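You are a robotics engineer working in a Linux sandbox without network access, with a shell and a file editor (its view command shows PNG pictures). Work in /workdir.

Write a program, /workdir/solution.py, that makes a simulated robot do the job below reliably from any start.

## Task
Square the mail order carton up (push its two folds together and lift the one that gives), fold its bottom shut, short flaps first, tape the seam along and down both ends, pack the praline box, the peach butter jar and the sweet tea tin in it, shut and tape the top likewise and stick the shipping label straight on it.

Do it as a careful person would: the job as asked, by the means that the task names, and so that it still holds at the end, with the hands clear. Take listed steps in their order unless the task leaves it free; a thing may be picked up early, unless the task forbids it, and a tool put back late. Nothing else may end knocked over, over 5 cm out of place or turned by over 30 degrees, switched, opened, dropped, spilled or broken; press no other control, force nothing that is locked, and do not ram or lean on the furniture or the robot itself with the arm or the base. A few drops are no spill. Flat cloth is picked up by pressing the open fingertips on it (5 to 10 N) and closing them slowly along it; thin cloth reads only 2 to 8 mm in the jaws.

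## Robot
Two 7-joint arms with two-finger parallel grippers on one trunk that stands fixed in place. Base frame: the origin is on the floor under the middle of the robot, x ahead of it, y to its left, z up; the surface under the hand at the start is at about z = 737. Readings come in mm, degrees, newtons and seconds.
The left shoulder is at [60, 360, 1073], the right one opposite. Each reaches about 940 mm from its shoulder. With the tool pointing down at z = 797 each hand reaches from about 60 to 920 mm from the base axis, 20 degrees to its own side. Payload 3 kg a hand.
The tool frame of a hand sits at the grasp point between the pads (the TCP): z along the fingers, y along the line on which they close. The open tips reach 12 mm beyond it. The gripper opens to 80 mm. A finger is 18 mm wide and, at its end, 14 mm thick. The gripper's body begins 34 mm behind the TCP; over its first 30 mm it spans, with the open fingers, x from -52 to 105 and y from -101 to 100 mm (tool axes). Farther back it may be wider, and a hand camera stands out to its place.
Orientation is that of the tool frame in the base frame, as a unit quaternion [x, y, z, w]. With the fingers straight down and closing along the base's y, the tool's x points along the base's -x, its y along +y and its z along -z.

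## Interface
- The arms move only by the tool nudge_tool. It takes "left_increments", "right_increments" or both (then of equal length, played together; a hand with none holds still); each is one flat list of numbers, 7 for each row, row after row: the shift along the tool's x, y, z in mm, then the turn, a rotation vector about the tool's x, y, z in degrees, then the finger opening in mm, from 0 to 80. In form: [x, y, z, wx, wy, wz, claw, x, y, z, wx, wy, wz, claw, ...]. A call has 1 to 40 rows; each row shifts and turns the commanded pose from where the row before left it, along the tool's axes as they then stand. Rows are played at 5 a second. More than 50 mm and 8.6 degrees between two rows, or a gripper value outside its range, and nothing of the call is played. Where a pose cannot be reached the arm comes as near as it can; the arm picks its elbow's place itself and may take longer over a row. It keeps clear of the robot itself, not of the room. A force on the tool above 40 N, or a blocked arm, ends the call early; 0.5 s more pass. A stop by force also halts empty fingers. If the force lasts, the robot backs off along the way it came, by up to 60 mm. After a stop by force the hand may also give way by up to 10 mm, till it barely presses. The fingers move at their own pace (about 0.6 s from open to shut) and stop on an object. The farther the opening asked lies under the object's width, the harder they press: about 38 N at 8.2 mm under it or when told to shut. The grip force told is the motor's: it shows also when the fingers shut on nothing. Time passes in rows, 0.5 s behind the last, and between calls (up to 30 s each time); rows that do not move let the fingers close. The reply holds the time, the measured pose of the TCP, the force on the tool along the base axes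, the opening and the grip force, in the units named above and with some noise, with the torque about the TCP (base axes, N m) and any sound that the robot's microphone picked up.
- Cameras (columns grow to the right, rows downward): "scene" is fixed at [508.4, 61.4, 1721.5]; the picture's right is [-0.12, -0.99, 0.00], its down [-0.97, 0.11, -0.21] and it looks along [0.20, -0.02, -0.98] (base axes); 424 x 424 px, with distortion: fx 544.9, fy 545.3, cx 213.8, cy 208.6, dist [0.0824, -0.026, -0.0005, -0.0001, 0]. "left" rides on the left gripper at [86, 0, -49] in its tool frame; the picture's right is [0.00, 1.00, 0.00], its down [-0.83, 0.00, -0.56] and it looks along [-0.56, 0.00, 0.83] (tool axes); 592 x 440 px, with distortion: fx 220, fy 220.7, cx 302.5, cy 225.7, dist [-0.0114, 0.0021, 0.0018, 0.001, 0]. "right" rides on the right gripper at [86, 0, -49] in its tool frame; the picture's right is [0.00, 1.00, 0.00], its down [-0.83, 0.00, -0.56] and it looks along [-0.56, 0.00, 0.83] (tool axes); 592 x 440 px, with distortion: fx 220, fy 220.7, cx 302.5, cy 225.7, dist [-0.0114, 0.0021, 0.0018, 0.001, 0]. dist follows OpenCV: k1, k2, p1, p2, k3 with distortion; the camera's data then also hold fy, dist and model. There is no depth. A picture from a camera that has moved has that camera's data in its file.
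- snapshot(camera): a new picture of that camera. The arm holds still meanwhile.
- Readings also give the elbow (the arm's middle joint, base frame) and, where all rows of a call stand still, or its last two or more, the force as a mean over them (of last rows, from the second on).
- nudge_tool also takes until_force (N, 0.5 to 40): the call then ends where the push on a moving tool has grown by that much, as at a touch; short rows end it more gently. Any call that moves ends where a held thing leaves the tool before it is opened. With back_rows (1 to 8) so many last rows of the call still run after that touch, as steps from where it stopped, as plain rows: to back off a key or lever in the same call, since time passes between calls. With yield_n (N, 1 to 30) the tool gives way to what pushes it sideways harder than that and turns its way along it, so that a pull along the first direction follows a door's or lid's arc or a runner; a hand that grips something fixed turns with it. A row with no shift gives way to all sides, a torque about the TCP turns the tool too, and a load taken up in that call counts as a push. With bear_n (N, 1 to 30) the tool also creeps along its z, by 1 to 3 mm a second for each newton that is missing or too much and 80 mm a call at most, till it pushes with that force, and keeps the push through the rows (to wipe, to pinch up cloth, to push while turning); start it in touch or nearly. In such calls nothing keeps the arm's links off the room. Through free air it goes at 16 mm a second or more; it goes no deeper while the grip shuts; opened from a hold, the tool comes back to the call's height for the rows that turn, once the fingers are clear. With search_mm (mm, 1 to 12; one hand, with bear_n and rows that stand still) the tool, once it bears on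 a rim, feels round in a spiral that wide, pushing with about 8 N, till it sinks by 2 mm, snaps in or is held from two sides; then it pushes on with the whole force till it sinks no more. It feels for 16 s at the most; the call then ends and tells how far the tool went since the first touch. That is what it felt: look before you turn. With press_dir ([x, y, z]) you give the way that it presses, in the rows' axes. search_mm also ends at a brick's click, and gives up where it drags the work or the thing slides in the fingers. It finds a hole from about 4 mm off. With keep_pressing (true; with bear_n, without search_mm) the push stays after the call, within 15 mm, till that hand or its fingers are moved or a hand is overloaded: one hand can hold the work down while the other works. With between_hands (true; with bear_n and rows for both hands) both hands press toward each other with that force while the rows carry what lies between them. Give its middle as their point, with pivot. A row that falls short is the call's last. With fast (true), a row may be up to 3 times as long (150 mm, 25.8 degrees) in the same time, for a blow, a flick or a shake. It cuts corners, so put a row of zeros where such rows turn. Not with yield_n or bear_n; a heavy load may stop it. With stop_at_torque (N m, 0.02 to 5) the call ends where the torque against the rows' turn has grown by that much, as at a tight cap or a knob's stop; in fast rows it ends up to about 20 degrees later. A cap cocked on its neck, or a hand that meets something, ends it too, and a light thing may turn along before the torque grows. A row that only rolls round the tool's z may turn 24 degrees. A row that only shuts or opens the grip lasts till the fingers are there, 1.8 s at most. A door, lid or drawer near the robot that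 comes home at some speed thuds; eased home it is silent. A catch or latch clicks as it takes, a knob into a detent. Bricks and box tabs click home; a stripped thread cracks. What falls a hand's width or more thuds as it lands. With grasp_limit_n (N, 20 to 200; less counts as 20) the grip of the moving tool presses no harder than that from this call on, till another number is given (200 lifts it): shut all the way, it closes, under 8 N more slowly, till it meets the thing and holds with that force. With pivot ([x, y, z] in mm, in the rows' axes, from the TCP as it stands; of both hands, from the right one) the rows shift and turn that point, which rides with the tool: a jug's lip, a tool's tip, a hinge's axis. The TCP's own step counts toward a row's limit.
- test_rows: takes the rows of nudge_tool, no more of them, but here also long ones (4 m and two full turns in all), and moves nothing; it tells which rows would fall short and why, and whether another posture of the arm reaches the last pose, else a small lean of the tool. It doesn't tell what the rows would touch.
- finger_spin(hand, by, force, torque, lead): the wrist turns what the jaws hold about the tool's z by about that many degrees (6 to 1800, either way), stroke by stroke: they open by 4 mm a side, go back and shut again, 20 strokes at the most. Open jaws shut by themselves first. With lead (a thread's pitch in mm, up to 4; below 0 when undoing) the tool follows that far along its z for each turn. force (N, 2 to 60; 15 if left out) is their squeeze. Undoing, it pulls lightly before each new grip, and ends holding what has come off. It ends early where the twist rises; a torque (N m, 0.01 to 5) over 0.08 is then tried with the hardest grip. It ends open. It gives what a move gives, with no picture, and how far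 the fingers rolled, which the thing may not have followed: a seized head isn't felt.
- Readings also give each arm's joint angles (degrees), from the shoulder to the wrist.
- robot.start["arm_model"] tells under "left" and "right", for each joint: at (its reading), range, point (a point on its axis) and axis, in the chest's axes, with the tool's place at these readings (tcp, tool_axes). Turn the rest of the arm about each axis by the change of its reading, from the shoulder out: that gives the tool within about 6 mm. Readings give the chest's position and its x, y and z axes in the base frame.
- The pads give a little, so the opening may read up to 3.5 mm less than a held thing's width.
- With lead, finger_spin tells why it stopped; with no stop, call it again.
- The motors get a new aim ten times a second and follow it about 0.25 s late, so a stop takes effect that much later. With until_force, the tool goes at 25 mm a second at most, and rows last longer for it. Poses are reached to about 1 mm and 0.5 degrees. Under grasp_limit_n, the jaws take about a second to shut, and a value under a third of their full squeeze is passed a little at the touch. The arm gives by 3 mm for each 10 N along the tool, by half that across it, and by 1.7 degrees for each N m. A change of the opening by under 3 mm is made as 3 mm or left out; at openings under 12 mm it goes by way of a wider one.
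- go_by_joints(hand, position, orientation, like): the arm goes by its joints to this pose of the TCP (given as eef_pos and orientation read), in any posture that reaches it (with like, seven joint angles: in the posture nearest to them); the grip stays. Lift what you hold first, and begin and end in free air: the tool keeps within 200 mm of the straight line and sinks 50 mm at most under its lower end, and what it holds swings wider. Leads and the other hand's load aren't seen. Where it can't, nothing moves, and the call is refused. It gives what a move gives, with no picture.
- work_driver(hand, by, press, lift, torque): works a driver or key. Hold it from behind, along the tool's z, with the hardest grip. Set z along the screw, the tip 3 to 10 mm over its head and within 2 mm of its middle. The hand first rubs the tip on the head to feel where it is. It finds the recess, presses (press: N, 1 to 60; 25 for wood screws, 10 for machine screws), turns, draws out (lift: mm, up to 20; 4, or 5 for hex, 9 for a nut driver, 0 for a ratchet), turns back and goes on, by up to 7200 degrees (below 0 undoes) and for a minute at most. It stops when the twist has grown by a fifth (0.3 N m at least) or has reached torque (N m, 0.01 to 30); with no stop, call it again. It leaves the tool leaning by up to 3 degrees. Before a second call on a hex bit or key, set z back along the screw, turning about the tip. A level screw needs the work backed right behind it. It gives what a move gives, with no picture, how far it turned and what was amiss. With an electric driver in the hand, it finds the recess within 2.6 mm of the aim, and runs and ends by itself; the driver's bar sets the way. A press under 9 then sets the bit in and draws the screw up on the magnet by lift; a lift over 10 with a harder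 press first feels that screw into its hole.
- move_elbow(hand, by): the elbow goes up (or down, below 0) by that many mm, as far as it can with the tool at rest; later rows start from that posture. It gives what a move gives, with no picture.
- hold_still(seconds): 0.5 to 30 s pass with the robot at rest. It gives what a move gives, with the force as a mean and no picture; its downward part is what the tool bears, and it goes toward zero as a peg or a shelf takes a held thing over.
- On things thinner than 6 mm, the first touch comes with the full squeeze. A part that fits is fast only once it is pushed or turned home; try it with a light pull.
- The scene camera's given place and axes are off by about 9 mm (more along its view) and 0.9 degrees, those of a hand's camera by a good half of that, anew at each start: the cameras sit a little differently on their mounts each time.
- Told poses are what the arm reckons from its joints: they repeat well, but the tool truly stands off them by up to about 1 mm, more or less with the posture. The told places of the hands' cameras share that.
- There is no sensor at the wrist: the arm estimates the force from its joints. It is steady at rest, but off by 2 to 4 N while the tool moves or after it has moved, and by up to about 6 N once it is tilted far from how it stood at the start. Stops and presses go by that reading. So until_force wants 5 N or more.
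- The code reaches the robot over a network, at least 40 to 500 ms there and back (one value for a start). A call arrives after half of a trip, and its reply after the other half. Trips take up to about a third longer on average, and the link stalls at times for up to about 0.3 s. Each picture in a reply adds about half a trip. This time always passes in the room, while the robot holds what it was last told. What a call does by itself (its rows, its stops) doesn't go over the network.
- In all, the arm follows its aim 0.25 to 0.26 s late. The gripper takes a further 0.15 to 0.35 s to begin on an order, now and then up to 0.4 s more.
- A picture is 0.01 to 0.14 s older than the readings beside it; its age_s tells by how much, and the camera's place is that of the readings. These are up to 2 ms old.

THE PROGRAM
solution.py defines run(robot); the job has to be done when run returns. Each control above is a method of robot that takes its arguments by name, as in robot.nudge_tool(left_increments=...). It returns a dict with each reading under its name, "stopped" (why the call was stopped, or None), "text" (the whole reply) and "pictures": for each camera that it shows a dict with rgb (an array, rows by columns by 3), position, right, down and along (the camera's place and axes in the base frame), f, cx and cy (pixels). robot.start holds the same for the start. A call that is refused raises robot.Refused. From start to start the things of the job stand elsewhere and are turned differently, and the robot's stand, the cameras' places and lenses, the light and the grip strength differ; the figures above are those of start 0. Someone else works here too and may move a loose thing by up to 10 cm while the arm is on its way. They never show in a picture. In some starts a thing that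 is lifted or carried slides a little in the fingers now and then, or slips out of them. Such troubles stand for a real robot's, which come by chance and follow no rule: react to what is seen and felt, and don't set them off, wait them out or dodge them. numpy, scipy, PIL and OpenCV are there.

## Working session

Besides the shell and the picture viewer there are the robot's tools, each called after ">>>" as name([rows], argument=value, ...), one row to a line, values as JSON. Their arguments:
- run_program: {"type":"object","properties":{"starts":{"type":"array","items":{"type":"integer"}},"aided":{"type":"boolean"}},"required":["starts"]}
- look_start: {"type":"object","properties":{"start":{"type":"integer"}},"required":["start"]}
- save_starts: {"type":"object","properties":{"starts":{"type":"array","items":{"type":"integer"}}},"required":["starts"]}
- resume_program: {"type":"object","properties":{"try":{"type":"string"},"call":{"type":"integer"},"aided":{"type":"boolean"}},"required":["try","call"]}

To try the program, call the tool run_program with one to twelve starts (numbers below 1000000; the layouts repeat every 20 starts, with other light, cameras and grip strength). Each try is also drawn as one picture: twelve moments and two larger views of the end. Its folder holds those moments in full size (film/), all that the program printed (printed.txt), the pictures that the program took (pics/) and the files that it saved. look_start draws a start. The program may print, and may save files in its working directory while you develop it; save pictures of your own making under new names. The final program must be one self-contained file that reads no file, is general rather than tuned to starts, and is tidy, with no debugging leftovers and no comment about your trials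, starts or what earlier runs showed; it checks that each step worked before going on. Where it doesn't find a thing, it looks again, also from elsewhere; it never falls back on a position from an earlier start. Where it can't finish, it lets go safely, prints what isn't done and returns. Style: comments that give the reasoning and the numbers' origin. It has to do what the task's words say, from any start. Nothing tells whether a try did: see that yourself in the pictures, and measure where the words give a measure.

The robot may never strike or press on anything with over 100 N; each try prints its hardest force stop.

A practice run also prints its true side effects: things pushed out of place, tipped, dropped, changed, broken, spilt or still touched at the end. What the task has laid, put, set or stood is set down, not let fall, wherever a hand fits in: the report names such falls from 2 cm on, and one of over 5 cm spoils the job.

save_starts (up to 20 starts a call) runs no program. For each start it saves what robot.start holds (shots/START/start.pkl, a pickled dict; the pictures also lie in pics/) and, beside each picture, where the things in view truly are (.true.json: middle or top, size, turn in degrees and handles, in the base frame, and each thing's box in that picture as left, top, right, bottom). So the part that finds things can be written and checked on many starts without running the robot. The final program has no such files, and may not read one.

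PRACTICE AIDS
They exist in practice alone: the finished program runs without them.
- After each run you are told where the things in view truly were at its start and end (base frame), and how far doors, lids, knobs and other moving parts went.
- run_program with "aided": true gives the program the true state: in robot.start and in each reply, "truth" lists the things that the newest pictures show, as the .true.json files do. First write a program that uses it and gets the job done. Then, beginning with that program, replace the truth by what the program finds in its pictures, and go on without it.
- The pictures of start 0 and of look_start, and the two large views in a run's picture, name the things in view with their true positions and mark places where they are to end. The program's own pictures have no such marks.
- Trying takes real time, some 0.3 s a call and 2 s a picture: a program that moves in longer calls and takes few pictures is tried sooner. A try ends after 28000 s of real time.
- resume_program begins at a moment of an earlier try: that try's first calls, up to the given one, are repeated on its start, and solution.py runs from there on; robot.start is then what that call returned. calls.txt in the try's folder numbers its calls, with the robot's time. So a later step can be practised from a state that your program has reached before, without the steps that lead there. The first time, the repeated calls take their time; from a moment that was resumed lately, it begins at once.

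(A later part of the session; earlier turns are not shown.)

```bash
cd /workdir && sed -n 1,490p prog/40_job.py
```

```text
# ======================================================================================
# The job
# ======================================================================================

TABLE_HEIGHT = 737                      # as told; the survey measures it
TABLE_CELLS = np.arange(0, 1500, 4.0), np.arange(-1500, 1500, 4.0)      # x and y of the table's map
GENTLE, FIRM, HARDEST = 20, 30, 200     # grip limits: the least there is, enough for a flap, and none

# The gun is held at the front end of its handle, near its centre of mass, or it would droop.
# Pitched by 15 degrees, the palm clears the roll.
GUN_GRIP = Pose(np.array([-33.0, -17.0, 23.0]), axes(slanting(heading(0), 15), heading(180)), 44)


def gun_at(place, x, z, dip):
    """The right hand's pose with the roller's axle at (x, z) over the place's x axis. The gun
    stands upright; its nose points away from the robot, dipped by that angle."""
    nose = place.ex * cos(dip) - UP * sin(dip)
    R = np.column_stack([nose, np.cross(-place.ey, nose), -place.ey])
    return Pose(place(x, 0, z) - R @ (ROLLER - GUN_GRIP.p), R @ GUN_GRIP.R)


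class Job:
    """What is known of the table, and the steps. A step that cannot confirm its result raises Trouble."""

    def __init__(self, robot):
        self.arms = Arms(robot)
        self.move = self.arms.move
        self.praline, self.jar, self.tin = self.goods = praline_box(), butter_jar(), tea_tin()
        self.toppled = {self.praline: praline_box(40, 50), self.jar: toppled_jar(), self.tin: toppled_tin()}
        self.gun, self.label = tape_gun(), label_on_feeder()
        self.on_table = [self.label, self.gun, *self.goods]
        self.table_z = TABLE_HEIGHT
        self.bare = None                # over TABLE_CELLS: where the survey saw bare table
        self.edge = None                # the table's front edge
        self.spot = None                # where the carton is worked on
        self.flat = self.tube = self.box = None     # the carton: flat, opened, standing
        self.gun_home = None            # where the gun belongs
        self.gun_astray = False         # whether it has been taken and not put back
        self.tape_laid = False          # whether a strip is on that has yet to be checked
        self.taken_from = {}            # for each hand, the pose at which it took what it carries

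    # ---------------------------------------------------------------------------------
    # Looking
    # ---------------------------------------------------------------------------------

    def survey(self):
        """Look at each half of the table from five sides, calibrate the cameras and find
        everything. If something does not show, look again from further left, then further right."""
        sides = (180, 25, 430), (205, 52, 340), (140, 35, 300), (45, 38, 290), (90, 15, 320)
        for shift in (0, 100, -100):
            halves = {LEFT: [665, shift + 180, TABLE_HEIGHT + 20], RIGHT: [665, shift - 300, TABLE_HEIGHT + 20]}
            views = []
            for side in sides:
                views += self.arms.look({hand: viewpoint(hand, halves[hand], *side) for hand in BOTH})
            mounts = calibrate(views, TABLE_HEIGHT)
            if mounts is None:
                continue
            self.arms.mounts = mounts
            # The feeder and the gun have the longest sharp outlines, so they tell the table's height.
            self.table_z = np.mean([thing.shape.find(views, TABLE_HEIGHT + 3, free_height=True)[0].origin[2]
                                    for thing in (self.label, self.gun)])
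            self.flat, flat_support = FLAT_CARTON.find(views, self.table_z)
            self.edge, edge_support = TABLE_EDGE.find(views, self.table_z)
            found = [self.locate(thing, views) for thing in self.on_table]
            if all(found) and flat_support > 0.25 and edge_support > 0.4:
                self.map_table(views)
                return
        raise Trouble("not everything could be found on the table")

    def map_table(self, views):
        """Goods may be set where two views show wood, and in the gaps (up to 23 cells, a good's
        length) that the goods themselves leave in it."""
        cells = table_grid(*TABLE_CELLS, self.table_z)
        bare = np.uint8(sum(view.sample(view.tint(wood), cells) for view in views) > 1.5)
        by_goods = np.any([np.linalg.norm(cells - good.place.origin, axis=2) < 100 for good in self.goods], axis=0)
        self.bare = bare | (cv2.morphologyEx(bare, cv2.MORPH_CLOSE, np.ones((23, 23))) & by_goods)

    def locate(self, thing, views, near=None):
        """Update a thing's place from these views. Gives the support, or 0 if they don't show it."""
        place, support = thing.shape.find(views, self.table_z, near)
        if support <= thing.least_support:
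            return 0
        if thing.place and thing in self.goods:
            # Of its like sides the same one stays ahead, so that a planned grasp holds good.
            period = {self.praline: 180, self.tin: 90, self.jar: 1e-3}[thing]
            place = Place(place.origin, thing.place.yaw + wrap(place.yaw - thing.place.yaw, period))
        thing.place = place
        return support

    def hand_beside(self, thing):
        return LEFT if thing.place.origin[1] > self.spot.origin[1] else RIGHT

    def see_again(self, thing, hand):
        """Look for a thing from where the hand is, and failing that from elsewhere."""
        if not self.locate(thing, self.arms.look({hand: []}), thing.place):
            self.seek(thing)

    def seek(self, thing, fallen=()):
        """Find a thing that is no longer where it was, from three sides and from further and
        further away. If it may have fallen, it is also sought from over the carton, and that one
        of its fallen stances is given which matches best."""
        hand = self.hand_beside(thing)
        last_seen = np.minimum(thing.place.origin, [700, np.inf, np.inf])       # keeps the viewpoints within reach
        rounds = [(last_seen, 30, 400), (last_seen, 30, 500)]
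        if fallen:
            self.travel(-hand, self.parked(-hand))
            rounds.append((self.spot.origin, 18, 400))
        for target, slant, distance in rounds:
            views = []
            for azimuth in (170, 130, 90):
                views += self.arms.look({hand: viewpoint(hand, target, azimuth, slant, distance)})
            supports = {stance: self.locate(stance, views) for stance in fallen or [thing]}
            if any(supports.values()):
                return max(supports, key=supports.get)
        raise Trouble(f"the {thing.name} cannot be found")

    def watching(self, hand, azimuth=105):
        """The pose from which a hand sees the whole carton; it is clear of every flap."""
        place, height = (self.box, self.box.hinge - 30) if self.box else (self.spot, 100)
        return viewpoint(hand, place(0, 0, height), azimuth, 42, 360)

    def parked(self, hand):
        """Where a hand leaves the room over the carton to the other one."""
        return self.watching(hand).moved(hand * 90 * self.spot.ey - 50 * self.spot.ex)

    def see_box(self, expected=None, holder=None, leeway=28):
        """Measure the carton's place and its flaps' angles, which should lie within the leeway
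        of those expected. A hand that holds the carton looks from where it is. If the fit is
        poor, more views are added and the search widens: first in angle, then in place."""
        guess = self.box if expected is None else Carton(self.box, self.box.hinge, expected, self.box.corner)
        views = [self.arms.picture(holder)] if holder else []
        for azimuth, reach, swing, enough in ((105, 20, leeway, 0.28), (130, 48, 90, 0.28), (80, 120, leeway, 0.23)):
            views += self.arms.look({hand: self.watching(hand, azimuth) for hand in BOTH if hand != holder})
            box, support = guess.fitted(views, reach, swing)
            if support > enough:
                self.box = box
                return box
        raise Trouble("the carton cannot be made out")

    def see_tube(self, hands=BOTH):
        """Measure the lying carton's place and how far it is open, which shows at its near end."""
        views = []
        for azimuth in (135, 100):
            end = self.tube(-40, -20, 50)
            views += self.arms.look({hand: viewpoint(hand, end, azimuth, 48, 380) for hand in hands})
            tube, support = self.tube.fitted(views)
            if support > 0.2:
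                self.tube = tube
                return tube
        raise Trouble("the carton cannot be made out")

    # ---------------------------------------------------------------------------------
    # After a mishap
    # ---------------------------------------------------------------------------------

    def back_off(self):
        """Put back what is carried, let go of the rest and draw both hands out of the way."""
        for hand in (RIGHT, LEFT):      # the gun leaves while the left hand still pins the carton
            self.arms.resync()
            if hand in self.arms.held and hand in self.taken_from:
                origin = self.taken_from[hand]
                self.travel(hand, origin, 16)
                self.put_down(hand, origin)
            self.taken_from.pop(hand, None)
            self.arms.release(hand, min(80, self.arms.pose(hand).opening + 14))
            if self.arms.aim[hand].p[2] < self.table_z + 280:
                with contextlib.suppress(Unreachable):
                    self.move({hand: self.arms.aim[hand].backed(38)}, 10)       # out from between the flaps
                self.move({hand: self.over(self.arms.aim[hand])}, 16)
        if self.spot:
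            for hand in BOTH:
                self.travel(hand, self.parked(hand), 25)

    def recover(self):
        """Free the hands and see anew where the things are."""
        self.back_off()
        if not self.spot:
            return
        if self.box:
            self.see_box(leeway=90)
        elif self.tube:
            self.see_tube()
        for good in self.goods:
            if good in self.on_table:
                self.recover_good(good)
        if not self.tube:
            self.survey()
        self.clear_spot(margin=-4)

    def recover_good(self, good):
        """Find a good that may have fallen: into the carton, onto its foot or onto its side."""
        for _ in range(3):
            hand = self.hand_beside(good)
            found = self.seek(good, [good, self.toppled[good]])
            good.place = found.place
            self.travel(hand, self.parked(hand))
            if self.box and self.box.hinge == UPRIGHT and self.box.contains(good.place):
                self.on_table.remove(good)
            elif good is self.praline:      # too long to be gripped by its ends, it is packed as it lies
                good.shape, good.width, found.shape, found.width = found.shape, found.width, good.shape, good.width
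            elif found is not good:
                self.stand_up(good)
                continue
            return
        raise Trouble(f"the {good.name} does not stay upright")

    def stand_up(self, good):
        """Grip the lying jar or tin 14 mm from its top, with the hand slanting over that end, and
        swing the hand through a quarter turn, so that it slants the other way."""
        lying, hand, end = self.toppled[good], self.hand_beside(good), None
        table = block((0, 900), (-1500, 1500), (-40, 0)).posed(self.edge.origin, self.edge.R)
        solids, places = self.obstacles(good) + [table], list(itertools.islice(self.free_places(good, []), 0, 120, 20))

        def choose():
            nonlocal end
            for slant, camera in itertools.product((45, 60, 30), (180, 0)):
                grasp = Pose(np.array([19, 0, 25]), axes(slanting(heading(180), slant), heading(camera)), 68)
                start, upright = lying.place.pose(grasp), Pose(52 * UP, turn(heading(90), -90) @ grasp.R, 0)
                feasible = ease(hand, start, solids) > 2 and self.can_fetch(hand, start, [start.raised(-15)])
                for place, spun in itertools.product(places if feasible else (), (0, 90, -90, 180)):
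                    good.place = place.shifted(0, 0, spun)
                    end = good.place.pose(upright)
                    if ease(hand, end, solids) > 2 and self.can_fetch(hand, start, swing(start) + [end.raised(-15)]):
                        return hand, grasp
            raise Trouble(f"the {good.name} cannot be stood up where it lies")

        def swing(start):
            return rolling_over(hand, start.raised(130), end.raised(130))

        self.take(lying, choose, GENTLE, heights=[120], play=15)
        self.move({hand: swing(self.arms.aim[hand])}, 20, 6)
        self.put_down(hand, end)
        self.travel(hand, self.parked(hand))

    # ---------------------------------------------------------------------------------
    # Picking things up
    # ---------------------------------------------------------------------------------

    def obstacles(self, but, for_packing=False):
        """The blocks that the hands must miss: now, or once the carton stands ready for packing."""
        solids = [solid for thing in self.on_table if thing is not but for solid in thing.solids()]
        carton = Carton(self.box or self.spot, UPRIGHT, SPREAD) if for_packing else self.box or self.tube
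        if carton:
            points = carton.local(carton.figure().points)
            solids.append(block(*zip(points.min(0), points.max(0))).posed(carton.origin, carton.R))
        return solids

    def grasps(self, good, for_packing):
        """Grasps in a good's own frame, by (offset from its middle, depth under its top, pitch).

        For packing it is held by its very top, since the palm is wider than the carton and
        stays above the rim. The low praline box only gets down to the floor when it is held
        off-centre and hangs at a slant. For setting aside, any grasp that finds room will do."""
        if good is self.praline:
            styles = [(-29, -1, 23)]
            if not for_packing:
                styles += itertools.product((0, -20, 20, -35, 35), (8, -5), (0, 20, -20))
        else:
            styles = [(0, 4, 0)] if for_packing else list(itertools.product([0], (8, 0), range(-42, 43, 14)))
        for yaw in range(0, 360, {self.praline: 180, self.tin: 90, self.jar: 30}[good]):
            x = heading(yaw)
            for offset, depth, pitch in styles:
                yield Pose(offset * x + (good.size[2] - depth) * UP, axes(slanting(x, pitch), x), good.width + 15)

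    def good_grasps(self, good, place, for_packing, margin=1.5):
        """The feasible (hand, grasp) pairs for a good at this place; the margin covers the error
        of that place. Roomy (up to 12 mm), upright, deep and central grasps come first."""
        solids, rated = self.obstacles(good, for_packing), []
        for hand, grasp in itertools.product(BOTH, self.grasps(good, for_packing)):
            across_carton = hand * self.spot.local(place.origin)[1] < -160
            if not across_carton and (room := ease(hand, place.pose(grasp), solids)) > margin:
                merit = min(room, 12) - 4 * grasp.R[2, 2] - 0.3 * grasp.p[2] - 0.05 * np.linalg.norm(grasp.p[:2])
                rated.append((merit, hand, grasp))
        return [(hand, grasp) for _, hand, grasp in sorted(rated, key=lambda r: -r[0])]

    def over(self, pose):
        """The pose at travelling height, at least 60 mm above the carton as it now lies or stands."""
        return pose.raised(max(0, self.table_z + (300 if self.box else 220) - pose.p[2]))

    def travel(self, hand, pose, step=36):
        """Bring a hand over a pose. If its wrist would lock on the way, it goes by the joints,
        and 100 mm higher, because such a move may sink by 50 mm and swings the load."""
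        way = rolling_over(hand, self.over(self.arms.aim[hand]), self.over(pose))
        if not self.arms.reaches(hand, way):
            with contextlib.suppress(Unreachable):
                self.move({hand: way[0].raised(100)}, step)
            self.arms.go_by_joints(hand, way[-1].raised(100), ELBOW_UP)
            way = way[-1]
        self.move({hand: way}, step, 6 if hand in self.arms.held else 8)

    def can_fetch(self, hand, pose, onward):
        way = rolling_over(hand, self.over(self.arms.aim[hand]), self.over(pose))
        return self.arms.reaches(hand, [*way, pose, *onward])

    def take(self, thing, choose, force, heights=(120, 35), play=8):
        """Grip a thing; choose() gives the hand and the grasp for it where it now is. Someone may
        move it while the hand is on its way, so it is looked at from these heights on the way
        down. A shift by more than the open fingers' play calls for a new choice."""
        for _ in range(6):
            hand, grasp = choose()
            pose = thing.place.pose(grasp)
            self.travel(hand, pose)
            for height in heights:
                self.move({hand: pose.raised(height)}, 20)
                found = self.locate(thing, self.arms.look({hand: []}), thing.place)
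                planned, pose = pose, thing.place.pose(grasp)
                if not found or np.linalg.norm(pose.p - planned.p) > 8:
                    break
            else:
                blocked = self.move({hand: [pose.raised(30), pose]}, 5, until_force=TOUCH)
                if not blocked and self.arms.grip(hand, force, thing.width - 6, thing.width + 6):
                    self.taken_from[hand] = pose.opened(0)
                    return hand, grasp
                self.arms.release(hand, grasp.opening)
            self.move({hand: self.over(planned)}, 25)
            self.see_again(thing, hand)
        raise Trouble(f"the {thing.name} cannot be gripped")

    def put_down(self, hand, pose, leeway=np.inf):
        """Lower what the hand holds until it stands, and let go. That should be at this pose,
        but it may have slid down in the fingers, so the last 30 mm go by feel."""
        if self.arms.aim[hand].p[2] > pose.p[2] + 30:
            self.move({hand: pose.raised(30).opened(0)}, 15)
        self.move({hand: pose.raised(-1).opened(0)}, 4, until_force=TOUCH)
        if self.arms.pose(hand).p[2] > pose.p[2] + leeway:
            raise Trouble("something is in the way")
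        self.arms.release(hand, self.arms.held[hand] + 14)      # as wide as there is room in the carton
        del self.taken_from[hand]
        self.move({hand: self.arms.aim[hand].raised(40)}, 10)

    def pinch_flap(self, hand):
        if not self.arms.grip(hand, FIRM, 1.5, 6):              # one layer of the 3.5 mm board
            raise Trouble(f"the flap is not in the {NAME[hand]} hand's fingers")

    # ---------------------------------------------------------------------------------
    # Making room
    # ---------------------------------------------------------------------------------

    def make_room(self):
        """Choose where the carton is worked on, and set aside the goods that are in the way.

        The carton stands flush with the table's edge, where the arms best reach its far end,
        and between the robot's middle and its own first place. The feeder and the gun have to
        stay where they are, so the spot gives way to them."""
        fixed = np.vstack([solid.skin() for thing in (self.label, self.gun) for solid in thing.solids()])
        # What the turning carton, the palms beside it and their cameras sweep through.
        room = [block((-200, far), ys, (-500, 500))
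                for far, ys in ((200, (-110, 110)), (115, (-290, 208)), (-10, (-370, 232)))]

        def drawback(spot):
            y = spot.origin[1]
            margins = (clearance(spot.local(fixed), room),
                       # The gun reaches the far wall even if the carton creeps by 22 mm.
                       reach_left(RIGHT, gun_at(spot, 130, 200, 86)) - 22,
                       # A seam over 6 degrees to the right of the line from the robot locks the left wrist.
                       2 * (spot.yaw + 6 - 0.07 * y))
            detour = abs(y - 0.4 * self.flat.origin[1]) + 3 * abs(spot.yaw - self.edge.yaw)
            return detour - 5 * np.minimum(margins, 0).sum()

        spots = (self.edge.shifted(HALF_LENGTH + 3, y, yaw) for y in steps(-600, 600, 5) for yaw in range(0, -15, -2))
        self.spot = min(spots, key=drawback)
        self.clear_spot()

    def check_room(self):
        """See whether any goods have been moved, and if so into the hands' way."""
        goods = [good for good in self.goods if good in self.on_table]
        if not goods:
            return
        views = self.arms.look({hand: viewpoint(hand, self.spot(0, hand * 290, 30), 150, 22, 380) for hand in BOTH})
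        for good in goods:
            if not self.locate(good, views, good.place):
                self.seek(good)
        self.clear_spot(margin=-4)      # so that mere scatter of the measurement moves nothing

    def clear_spot(self, margin=0):
        """Set aside each good that the coming steps would hit, or that could not be packed from
        where it is. What is swept: (frame, x range, y range, least height above the table)."""
        swept = [(self.spot, (-140, 200), (-130, 135), 0),      # the carton while it is turned
                 (self.spot, (-145, 100), (-292, 212), 48),     # the palms beside it
                 (self.spot, (-66, -18), (-372, 234), 48),      # the cameras
                 (self.gun.place, (-85, 10), (-128, 94), 0)]    # the palm over the gun
        if not self.box:
            swept.append((self.spot, (-140, 115), (-280, 135), 0))      # the carton while it is squared
        if not self.tube:
            for fraction in np.linspace(0, 1, 4):
                place = self.flat.toward(self.spot.shifted(-17, -70), fraction)
                swept += [(place, (-122, 122), (-172, 172), 0),         # the flat carton on its way to the spot
                          (place, (-55, 5), (-200, 200), 0),            # the fingers at its folds
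                          (place, (-130, 80), (-200, 200), 48)]         # and the palms over them
        zones = [block(xs, ys, (lowest or -100, 500)).posed(place.origin, place.R) for place, xs, ys, lowest in swept]
        for good in (self.tin, self.jar, self.praline):         # tall ones first: they keep the palm off low ones
            if good in self.on_table and not (good.gap(zones) > margin
                                              and self.good_grasps(good, good.place, True, 5 + margin / 2)):
                self.set_aside(good, zones)

    def on_bare_table(self, good, place):
        """Whether a good would stand on bare table there, with 12 mm to spare all round."""
        length, width, _ = good.size / 2 + 12
        foot = place.origin + patch(-length, length, -width, width, 0) @ place.R.T
        bare = self.bare[TABLE_CELLS[1].searchsorted(foot[:, 1]), TABLE_CELLS[0].searchsorted(foot[:, 0])]
        return bare.mean() > 0.97 and self.edge.local(foot)[:, 0].min() > 0

    def free_places(self, good, zones):
        """Places on bare table from which a good can be packed later, the nearest first. An open
        finger needs 22 mm beside it, and the carton may end up 12 mm off the spot."""
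        others = self.obstacles(good)
        places = [Place(self.spot(x, y, 0), good.place.yaw + spun)
                  for x in steps(-65, 160, 15) for y in steps(-600, 600, 15) for spun in (0, 30, -30, 60, -60)]
        for place in sorted(places, key=lambda p: p.distance(good.place) + abs(p.yaw - good.place.yaw)):
            if (clearance(place.origin[None], zones + others) > 25 and self.on_bare_table(good, place)
                    and good.gap(zones, place) > 5 and good.gap(others, place) > 22
                    and self.good_grasps(good, place, True, 12)):
                yield place

    def pushes(self, good):
        """Ways (first pose, shift) to push a good square on one of its sides to where it can be
        gripped, the shortest first. With the fingertips 26 mm above the table the goods slide
        rather than tip. The fingers come down 6 mm from it, and may lean to miss its neighbours."""
        hand, solids, place = self.hand_beside(good), self.obstacles(good), good.place
        for distance, side in itertools.product(range(30, 160, 20), range(4)):
            way = heading(place.yaw + 90 * side)
            goal = Place(place.origin + distance * way, place.yaw)
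            if not (self.on_bare_table(good, goal) and self.good_grasps(good, goal, False, 5)
                    and all(good.gap(solids, place.toward(goal, f)) > 0 for f in (0.5, 1))):
                continue
            for spun, lean, tilt in itertools.product((0, 180, 90, 270), (0, 15, 30), (0, 15, -15)):
                R = turn(way, tilt) @ turn(np.cross(UP, way), lean) @ axes(-UP, turn(UP, spun) @ way)
                inside = tip_at(place(0, 0, 26), R, 0 if spun % 180 else 20)
                fingers = hand_points(inside)[len(HAND_BODY):] - place.origin
                front = (fingers[fingers[:, 2] < good.size[2]] @ way).max()
                start = inside.moved(-(good.size[side % 2] / 2 + front + 6) * way)
                body = start.p + HAND_BODY @ R.T
                if (clearance(body, good.solids()) > 3 and body[:, 2].min() > self.table_z + 10
                        and all(ease(hand, start.moved(f * distance * way), solids) > 2 for f in (0, 0.5, 1))):
                    yield start, (distance + 6) * way

    def push_free(self, good):
        """Push a good that is hemmed in out from between its neighbours, if that can be done."""
        hand = self.hand_beside(good)
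        for start, shift in self.pushes(good):
            if self.can_fetch(hand, start, [start.moved(shift)]):
                self.travel(hand, start)
                self.move({hand: start.raised(50)}, 20)
                self.move({hand: [start, start.moved(shift)]}, 5, until_force=TOUCH + 2)    # 2 N slide it
                self.move({hand: self.over(self.arms.aim[hand])}, 15)
                self.arms.release(hand, 80)
                good.place = Place(good.place.origin + shift, good.place.yaw)
                self.see_again(good, hand)
                return

    def set_aside(self, good, zones):
        """Carry a good to the nearest place outside the zones, and see that it stands there."""
        goal, solids = None, self.obstacles(good)
        if not self.good_grasps(good, good.place, False):
            self.push_free(good)

        def choose():
            nonlocal goal
            # The blocks are about 2 mm larger than the hand and the things; at a pinch that is used up.
            grasps = self.good_grasps(good, good.place, False) or self.good_grasps(good, good.place, False, -2)
            for goal in self.free_places(good, zones) if grasps else ():
                for hand, grasp in grasps:
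                    start, end = good.place.pose(grasp), goal.pose(grasp)
                    if ease(hand, end, solids) > 2 and self.can_fetch(hand, start, [end]):
                        return hand, grasp
            raise Trouble(f"the {good.name} cannot be got out of the way")

        hand, grasp = self.take(good, choose, GENTLE)
        start, end = good.place.pose(grasp).opened(0), goal.pose(grasp).opened(0)
        # It is carried just above the table, unless it has to pass over things (75 mm tall at most).
        way = [good.place.toward(goal, f) for f in steps(0.1, 1, 0.1)]
        swept = np.vstack([np.vstack([good.solids(at)[0].skin(), hand_points(at.pose(grasp))]) for at in way])
        lift = 20 if clearance(swept + 15 * UP, solids) > 4 else 95
        self.move({hand: [start.raised(lift), end.raised(lift), end.raised(12)]}, 20, 5)
        self.put_down(hand, end)
        good.place = goal
        self.move({hand: end.raised(120).opened(grasp.opening)})
        self.see_again(good, hand)
        self.travel(hand, self.parked(hand))

    # ---------------------------------------------------------------------------------
    # Squaring the carton up
    # ---------------------------------------------------------------------------------

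    @staticmethod
    def at_folds(poses, lean=5):
        """Paths for both hands that hold the tube by its folds, from (place, angle, squeeze).
```

```bash
cd /workdir && cat prog/10_geometry.py prog/90_run.py; cat tmp/pre2.py tmp/h.py
```

```text
"""Put up a flat mail order carton, tape its bottom, pack three goods, tape its top and label it.

Seeing. Only the hand cameras are used: they get close, and they are calibrated against each
other at the outset. Each thing is found by fitting its outline to the pictures' edges. The
"support" of a fit runs from 0 (clutter) to 1 (every edge shows sharply); each least support in
the code is a half to two thirds of what that thing scores in plain view.

Pressing. The force reading is off by up to 6 N, but the arms are springs of about 1.8 N a mm.
So a push is given as the depth by which a pose lies inside the work, and is felt as the lag
of the hand behind that pose.

Numbers. Those of the hand and the arm come from the robot's description and its arm model,
those of the things from calibrated pictures. Every pose is laid out from these, in the frame
of a thing as it was last seen. Poses named "halfway" only lead a hand round the carton and
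set which way its wrist turns. The number after a path is its pace in mm a row: 2 to 5 in
contact, 10 to 20 near things, more in free air.

Each step checks its result. After a mishap the hands let go safely, the table is looked at
anew and the step is done again; if that does not help, run() says what is left undone.
"""
import contextlib
import functools
import itertools
import re
from collections import namedtuple

import cv2
import numpy as np
from scipy.optimize import least_squares, minimize
from scipy.spatial.transform import Rotation

# ======================================================================================
# Geometry (mm, degrees, newtons; base frame unless said otherwise)
# ======================================================================================

LEFT, RIGHT = 1, -1                     # a hand is named by the sign of its side
BOTH = (LEFT, RIGHT)
NAME = {LEFT: "left", RIGHT: "right"}
UP = np.array([0.0, 0.0, 1.0])


class Trouble(Exception):
    """A step did not work out; the text says what is amiss."""


class Unreachable(Trouble):
    """A hand fell short of its pose."""


def cos(degrees):
    return np.cos(np.radians(degrees))


def sin(degrees):
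    return np.sin(np.radians(degrees))


def unit(v):
    return np.asarray(v, float) / np.linalg.norm(v, axis=-1, keepdims=True)


def wrap(angle, period=360):
    """The equivalent angle nearest to zero."""
    return (angle + period / 2) % period - period / 2


def heading(yaw):
    return np.array([cos(yaw), sin(yaw), 0.0])


def slanting(toward, degrees):
    """The direction that is so far off straight down, toward a level direction."""
    return toward * sin(degrees) - UP * cos(degrees)


def turn(axis, degrees):
    return Rotation.from_rotvec(unit(axis) * degrees, degrees=True).as_matrix()


def axes(z, x):
    """The tool orientation with the fingers along z and the camera on the side of x."""
    z = unit(z)
    x = unit(x - z * (x @ z))
    return np.column_stack([x, np.cross(z, x), z])


def steps(start, end, most):
    """Even steps from start to end, both included, none longer than most."""
    return np.linspace(start, end, int(np.ceil(abs(end - start) / most)) + 1)


class Pose(namedtuple("Pose", "p R opening", defaults=[None])):
    """A TCP position and orientation, with the finger opening (None leaves it as it is)."""

    def moved(self, shift):
        return self._replace(p=self.p + shift)

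    def raised(self, height):
        return self.moved(height * UP)

    def backed(self, distance):
        return self.moved(-distance * self.R[:, 2])

    def opened(self, opening):
        return self._replace(opening=opening)

    def turn_to(self, other):
        return Rotation.from_matrix(self.R.T @ other.R).as_rotvec(degrees=True)

    def toward(self, other, fraction):
        turned = Rotation.from_rotvec(fraction * self.turn_to(other), degrees=True).as_matrix()
        opening = self.opening if other.opening is None else other.opening
        return Pose(self.p + fraction * (other.p - self.p), self.R @ turned, opening)


class Place:
    """A level frame on the table. Calling it turns local coordinates into a base point."""

    def __init__(self, origin, yaw):
        self.origin, self.yaw = np.array(origin, float), float(yaw)
        self.ex, self.ey = heading(yaw), heading(yaw + 90)
        self.R = np.column_stack([self.ex, self.ey, UP])

    def __call__(self, x, y, z):
        return self.origin + self.R @ [x, y, z]

    def local(self, points):
        return (points - self.origin) @ self.R

    def distance(self, other):
        return np.linalg.norm(other.origin - self.origin)

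    def shifted(self, x, y, yaw=0):
        return Place(self(x, y, 0), self.yaw + yaw)

    def toward(self, other, fraction):
        origin = self.origin + fraction * (other.origin - self.origin)
        return Place(origin, self.yaw + fraction * (other.yaw - self.yaw))

    def pose(self, local):
        """A pose given in this frame, in the base frame."""
        return Pose(self(*local.p), self.R @ local.R, local.opening)


class Block(namedtuple("Block", "centre R half")):
    """A cuboid: an obstacle for the hands and for the line of sight."""

    def posed(self, origin, R):
        return Block(origin + R @ self.centre, R @ self.R, self.half)

    def gap(self, points):
        """The least distance of the points from the block; negative if one is inside."""
        beyond = abs((points - self.centre) @ self.R) - self.half
        return (np.linalg.norm(np.maximum(beyond, 0), axis=-1) + np.minimum(beyond.max(-1), 0)).min(-1)

    def hides(self, points, eye):
        """For each point, whether the line from it to the eye passes through the block."""
        start, ray = (points - self.centre) @ self.R, (eye - points) @ self.R + 1e-9
        a, b = ((s * (self.half - 0.3) - start) / ray for s in BOTH)    # its own edges stay visible
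        return np.maximum(np.minimum(a, b).max(-1), 0) < np.maximum(a, b).min(-1)

    def edges(self):
        corners = np.array(list(itertools.product(BOTH, repeat=3)))
        return [self.centre + np.array(pair) * self.half @ self.R.T
                for pair in itertools.combinations(corners, 2) if np.sum(pair[0] != pair[1]) == 1]

    def skin(self):
        """Points on its surface, about 12 mm apart."""
        grid = np.array(list(itertools.product(*(steps(-1, 1, 12 / h) for h in self.half))))
        return self.centre + grid[abs(grid).max(1) == 1] * self.half @ self.R.T


def clearance(points, solids):
    return min(solid.gap(points) for solid in solids)


def block(xs, ys, zs):
    """The upright block that spans these three ranges."""
    low, high = np.sort(np.array([xs, ys, zs], float)).T
    return Block((low + high) / 2, np.eye(3), (high - low) / 2)


# ======================================================================================
# The run
# ======================================================================================

STEPS = (("find the things", Job.survey),
         ("make room for the carton", Job.make_room),
         ("open the carton", Job.open_carton),
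         ("square it up", Job.square_carton),
         ("stand it up", Job.stand_carton_up),
         ("see it stand bottom up", Job.see_box),
         ("fold the short bottom flaps", Job.fold_short_bottom_flaps),
         ("fold the long bottom flaps", Job.fold_long_bottom_flaps),
         ("tape the bottom", Job.tape),
         ("have the tape gun out of the way", Job.retrieve_gun),
         ("turn the carton over", Job.turn_over),
         ("see it stand upright", Job.see_box),
         ("spread the top flaps", Job.spread_top),
         ("pack the goods", Job.pack),
         ("fold the short top flaps", Job.fold_short_top_flaps),
         ("fold the long top flaps", Job.fold_long_top_flaps),
         ("tape the top", Job.tape),
         ("stick the label on", Job.stick_label),
         ("see the label sit straight", Job.check_label),
         ("leave the tape gun in its place", Job.retrieve_gun))
ATTEMPTS = 4                            # for each step: chance mishaps hardly come four times in a row


def attempt(job, task, step):
    """Do a step; after a mishap, take stock and do it again. Tells whether it got done."""
    for count in range(ATTEMPTS):
        try:
            if count:
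                job.recover()
            step(job)
            return True
        except Exception as mishap:     # a refused call or a useless picture counts like any Trouble
            print(f"Trying to {task}: {mishap}.")
    return False


def run(robot):
    job = Job(robot)
    for index, (task, step) in enumerate(STEPS):
        if not attempt(job, task, step):
            print("Not done:", "; ".join(task for task, _ in STEPS[index:]))
            try:
                job.back_off()
            except (Trouble, robot.Refused) as mishap:
                print(f"The hands could not be drawn clear: {mishap}.")
            return
    print("The parcel is packed, taped and labelled.")
def PRE(job): job.recover()
def practise(self):
    spy=self.arms.robot; rng=np.random.default_rng(int(self.spot.origin[0]*1000)+spy.n)
    G=lambda:{k:spy.truth['red tape gun'][k] for k in('centre','yaw','tilt')}
    self.travel(LEFT,self.parked(LEFT))
    for k in range(6):
        self.take(self.gun,lambda:(RIGHT,GUN_GRIP),HARDEST); self.gun_home,self.gun_astray=self.gun_home or self.gun.place,True
        self.move({RIGHT:self.arms.aim[RIGHT].raised(200)},20)
        for _ in range(60):
            dip=rng.choice([30,35,rng.uniform(125,150),rng.uniform(125,150),rng.uniform(30,60)]); yaw=rng.uniform(-50,25) if dip<100 else rng.uniform(-95,-45)
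            pose=gun_at(Place([0,0,0],yaw),0,0,dip); R=pose.R@GUN_GRIP.R.T; low=((FALLEN_GUNS[0].shape.whole.points-GUN_GRIP.p)@R[2]).min()
            pose=pose._replace(p=self.spot(rng.uniform(40,110),rng.uniform(-400,-260)-60*(dip>100),max(125,4-low)),opening=0)
            way=[pose.raised(150),pose]; oo=pose.moved(-90*heading(yaw+90))
            if clearance(hand_points(pose.opened(80)),self.obstacles(self.gun))>15 and self.arms.reaches(RIGHT,way+[oo]) and clearance(hand_points(oo.opened(80)),self.obstacles(self.gun))>15: break
        self.move({RIGHT:way},20,6); self.taken_from.clear(); self.arms.release(RIGHT,80); out=pose.opened(80).moved(-90*heading(yaw+90)); self.move({RIGHT:out},100,fast=True); self.move({RIGHT:out.raised(150)})
        self.travel(RIGHT,self.parked(RIGHT))
        log('== DROPPED dip %.0f yaw %.0f'%(dip,yaw),G())
        ok=attempt(self,'retrieve',Job.retrieve_gun); log('== RETRIEVED',ok,G(),'home',self.gun_home.origin,self.gun_home.yaw)
        if not ok: break
    raise KeyboardInterrupt
STEPS=STEPS[:8]+(('practise',practise),)
_b=Job.bring_gun_home
def bring_gun_home(self,gun):
    log('== BRING',gun.roll,gun.place.origin,gun.place.yaw)
    try: _b(self,gun)
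    except Exception as e: log('== FAIL',repr(e)); raise
Job.bring_gun_home=bring_gun_home
```

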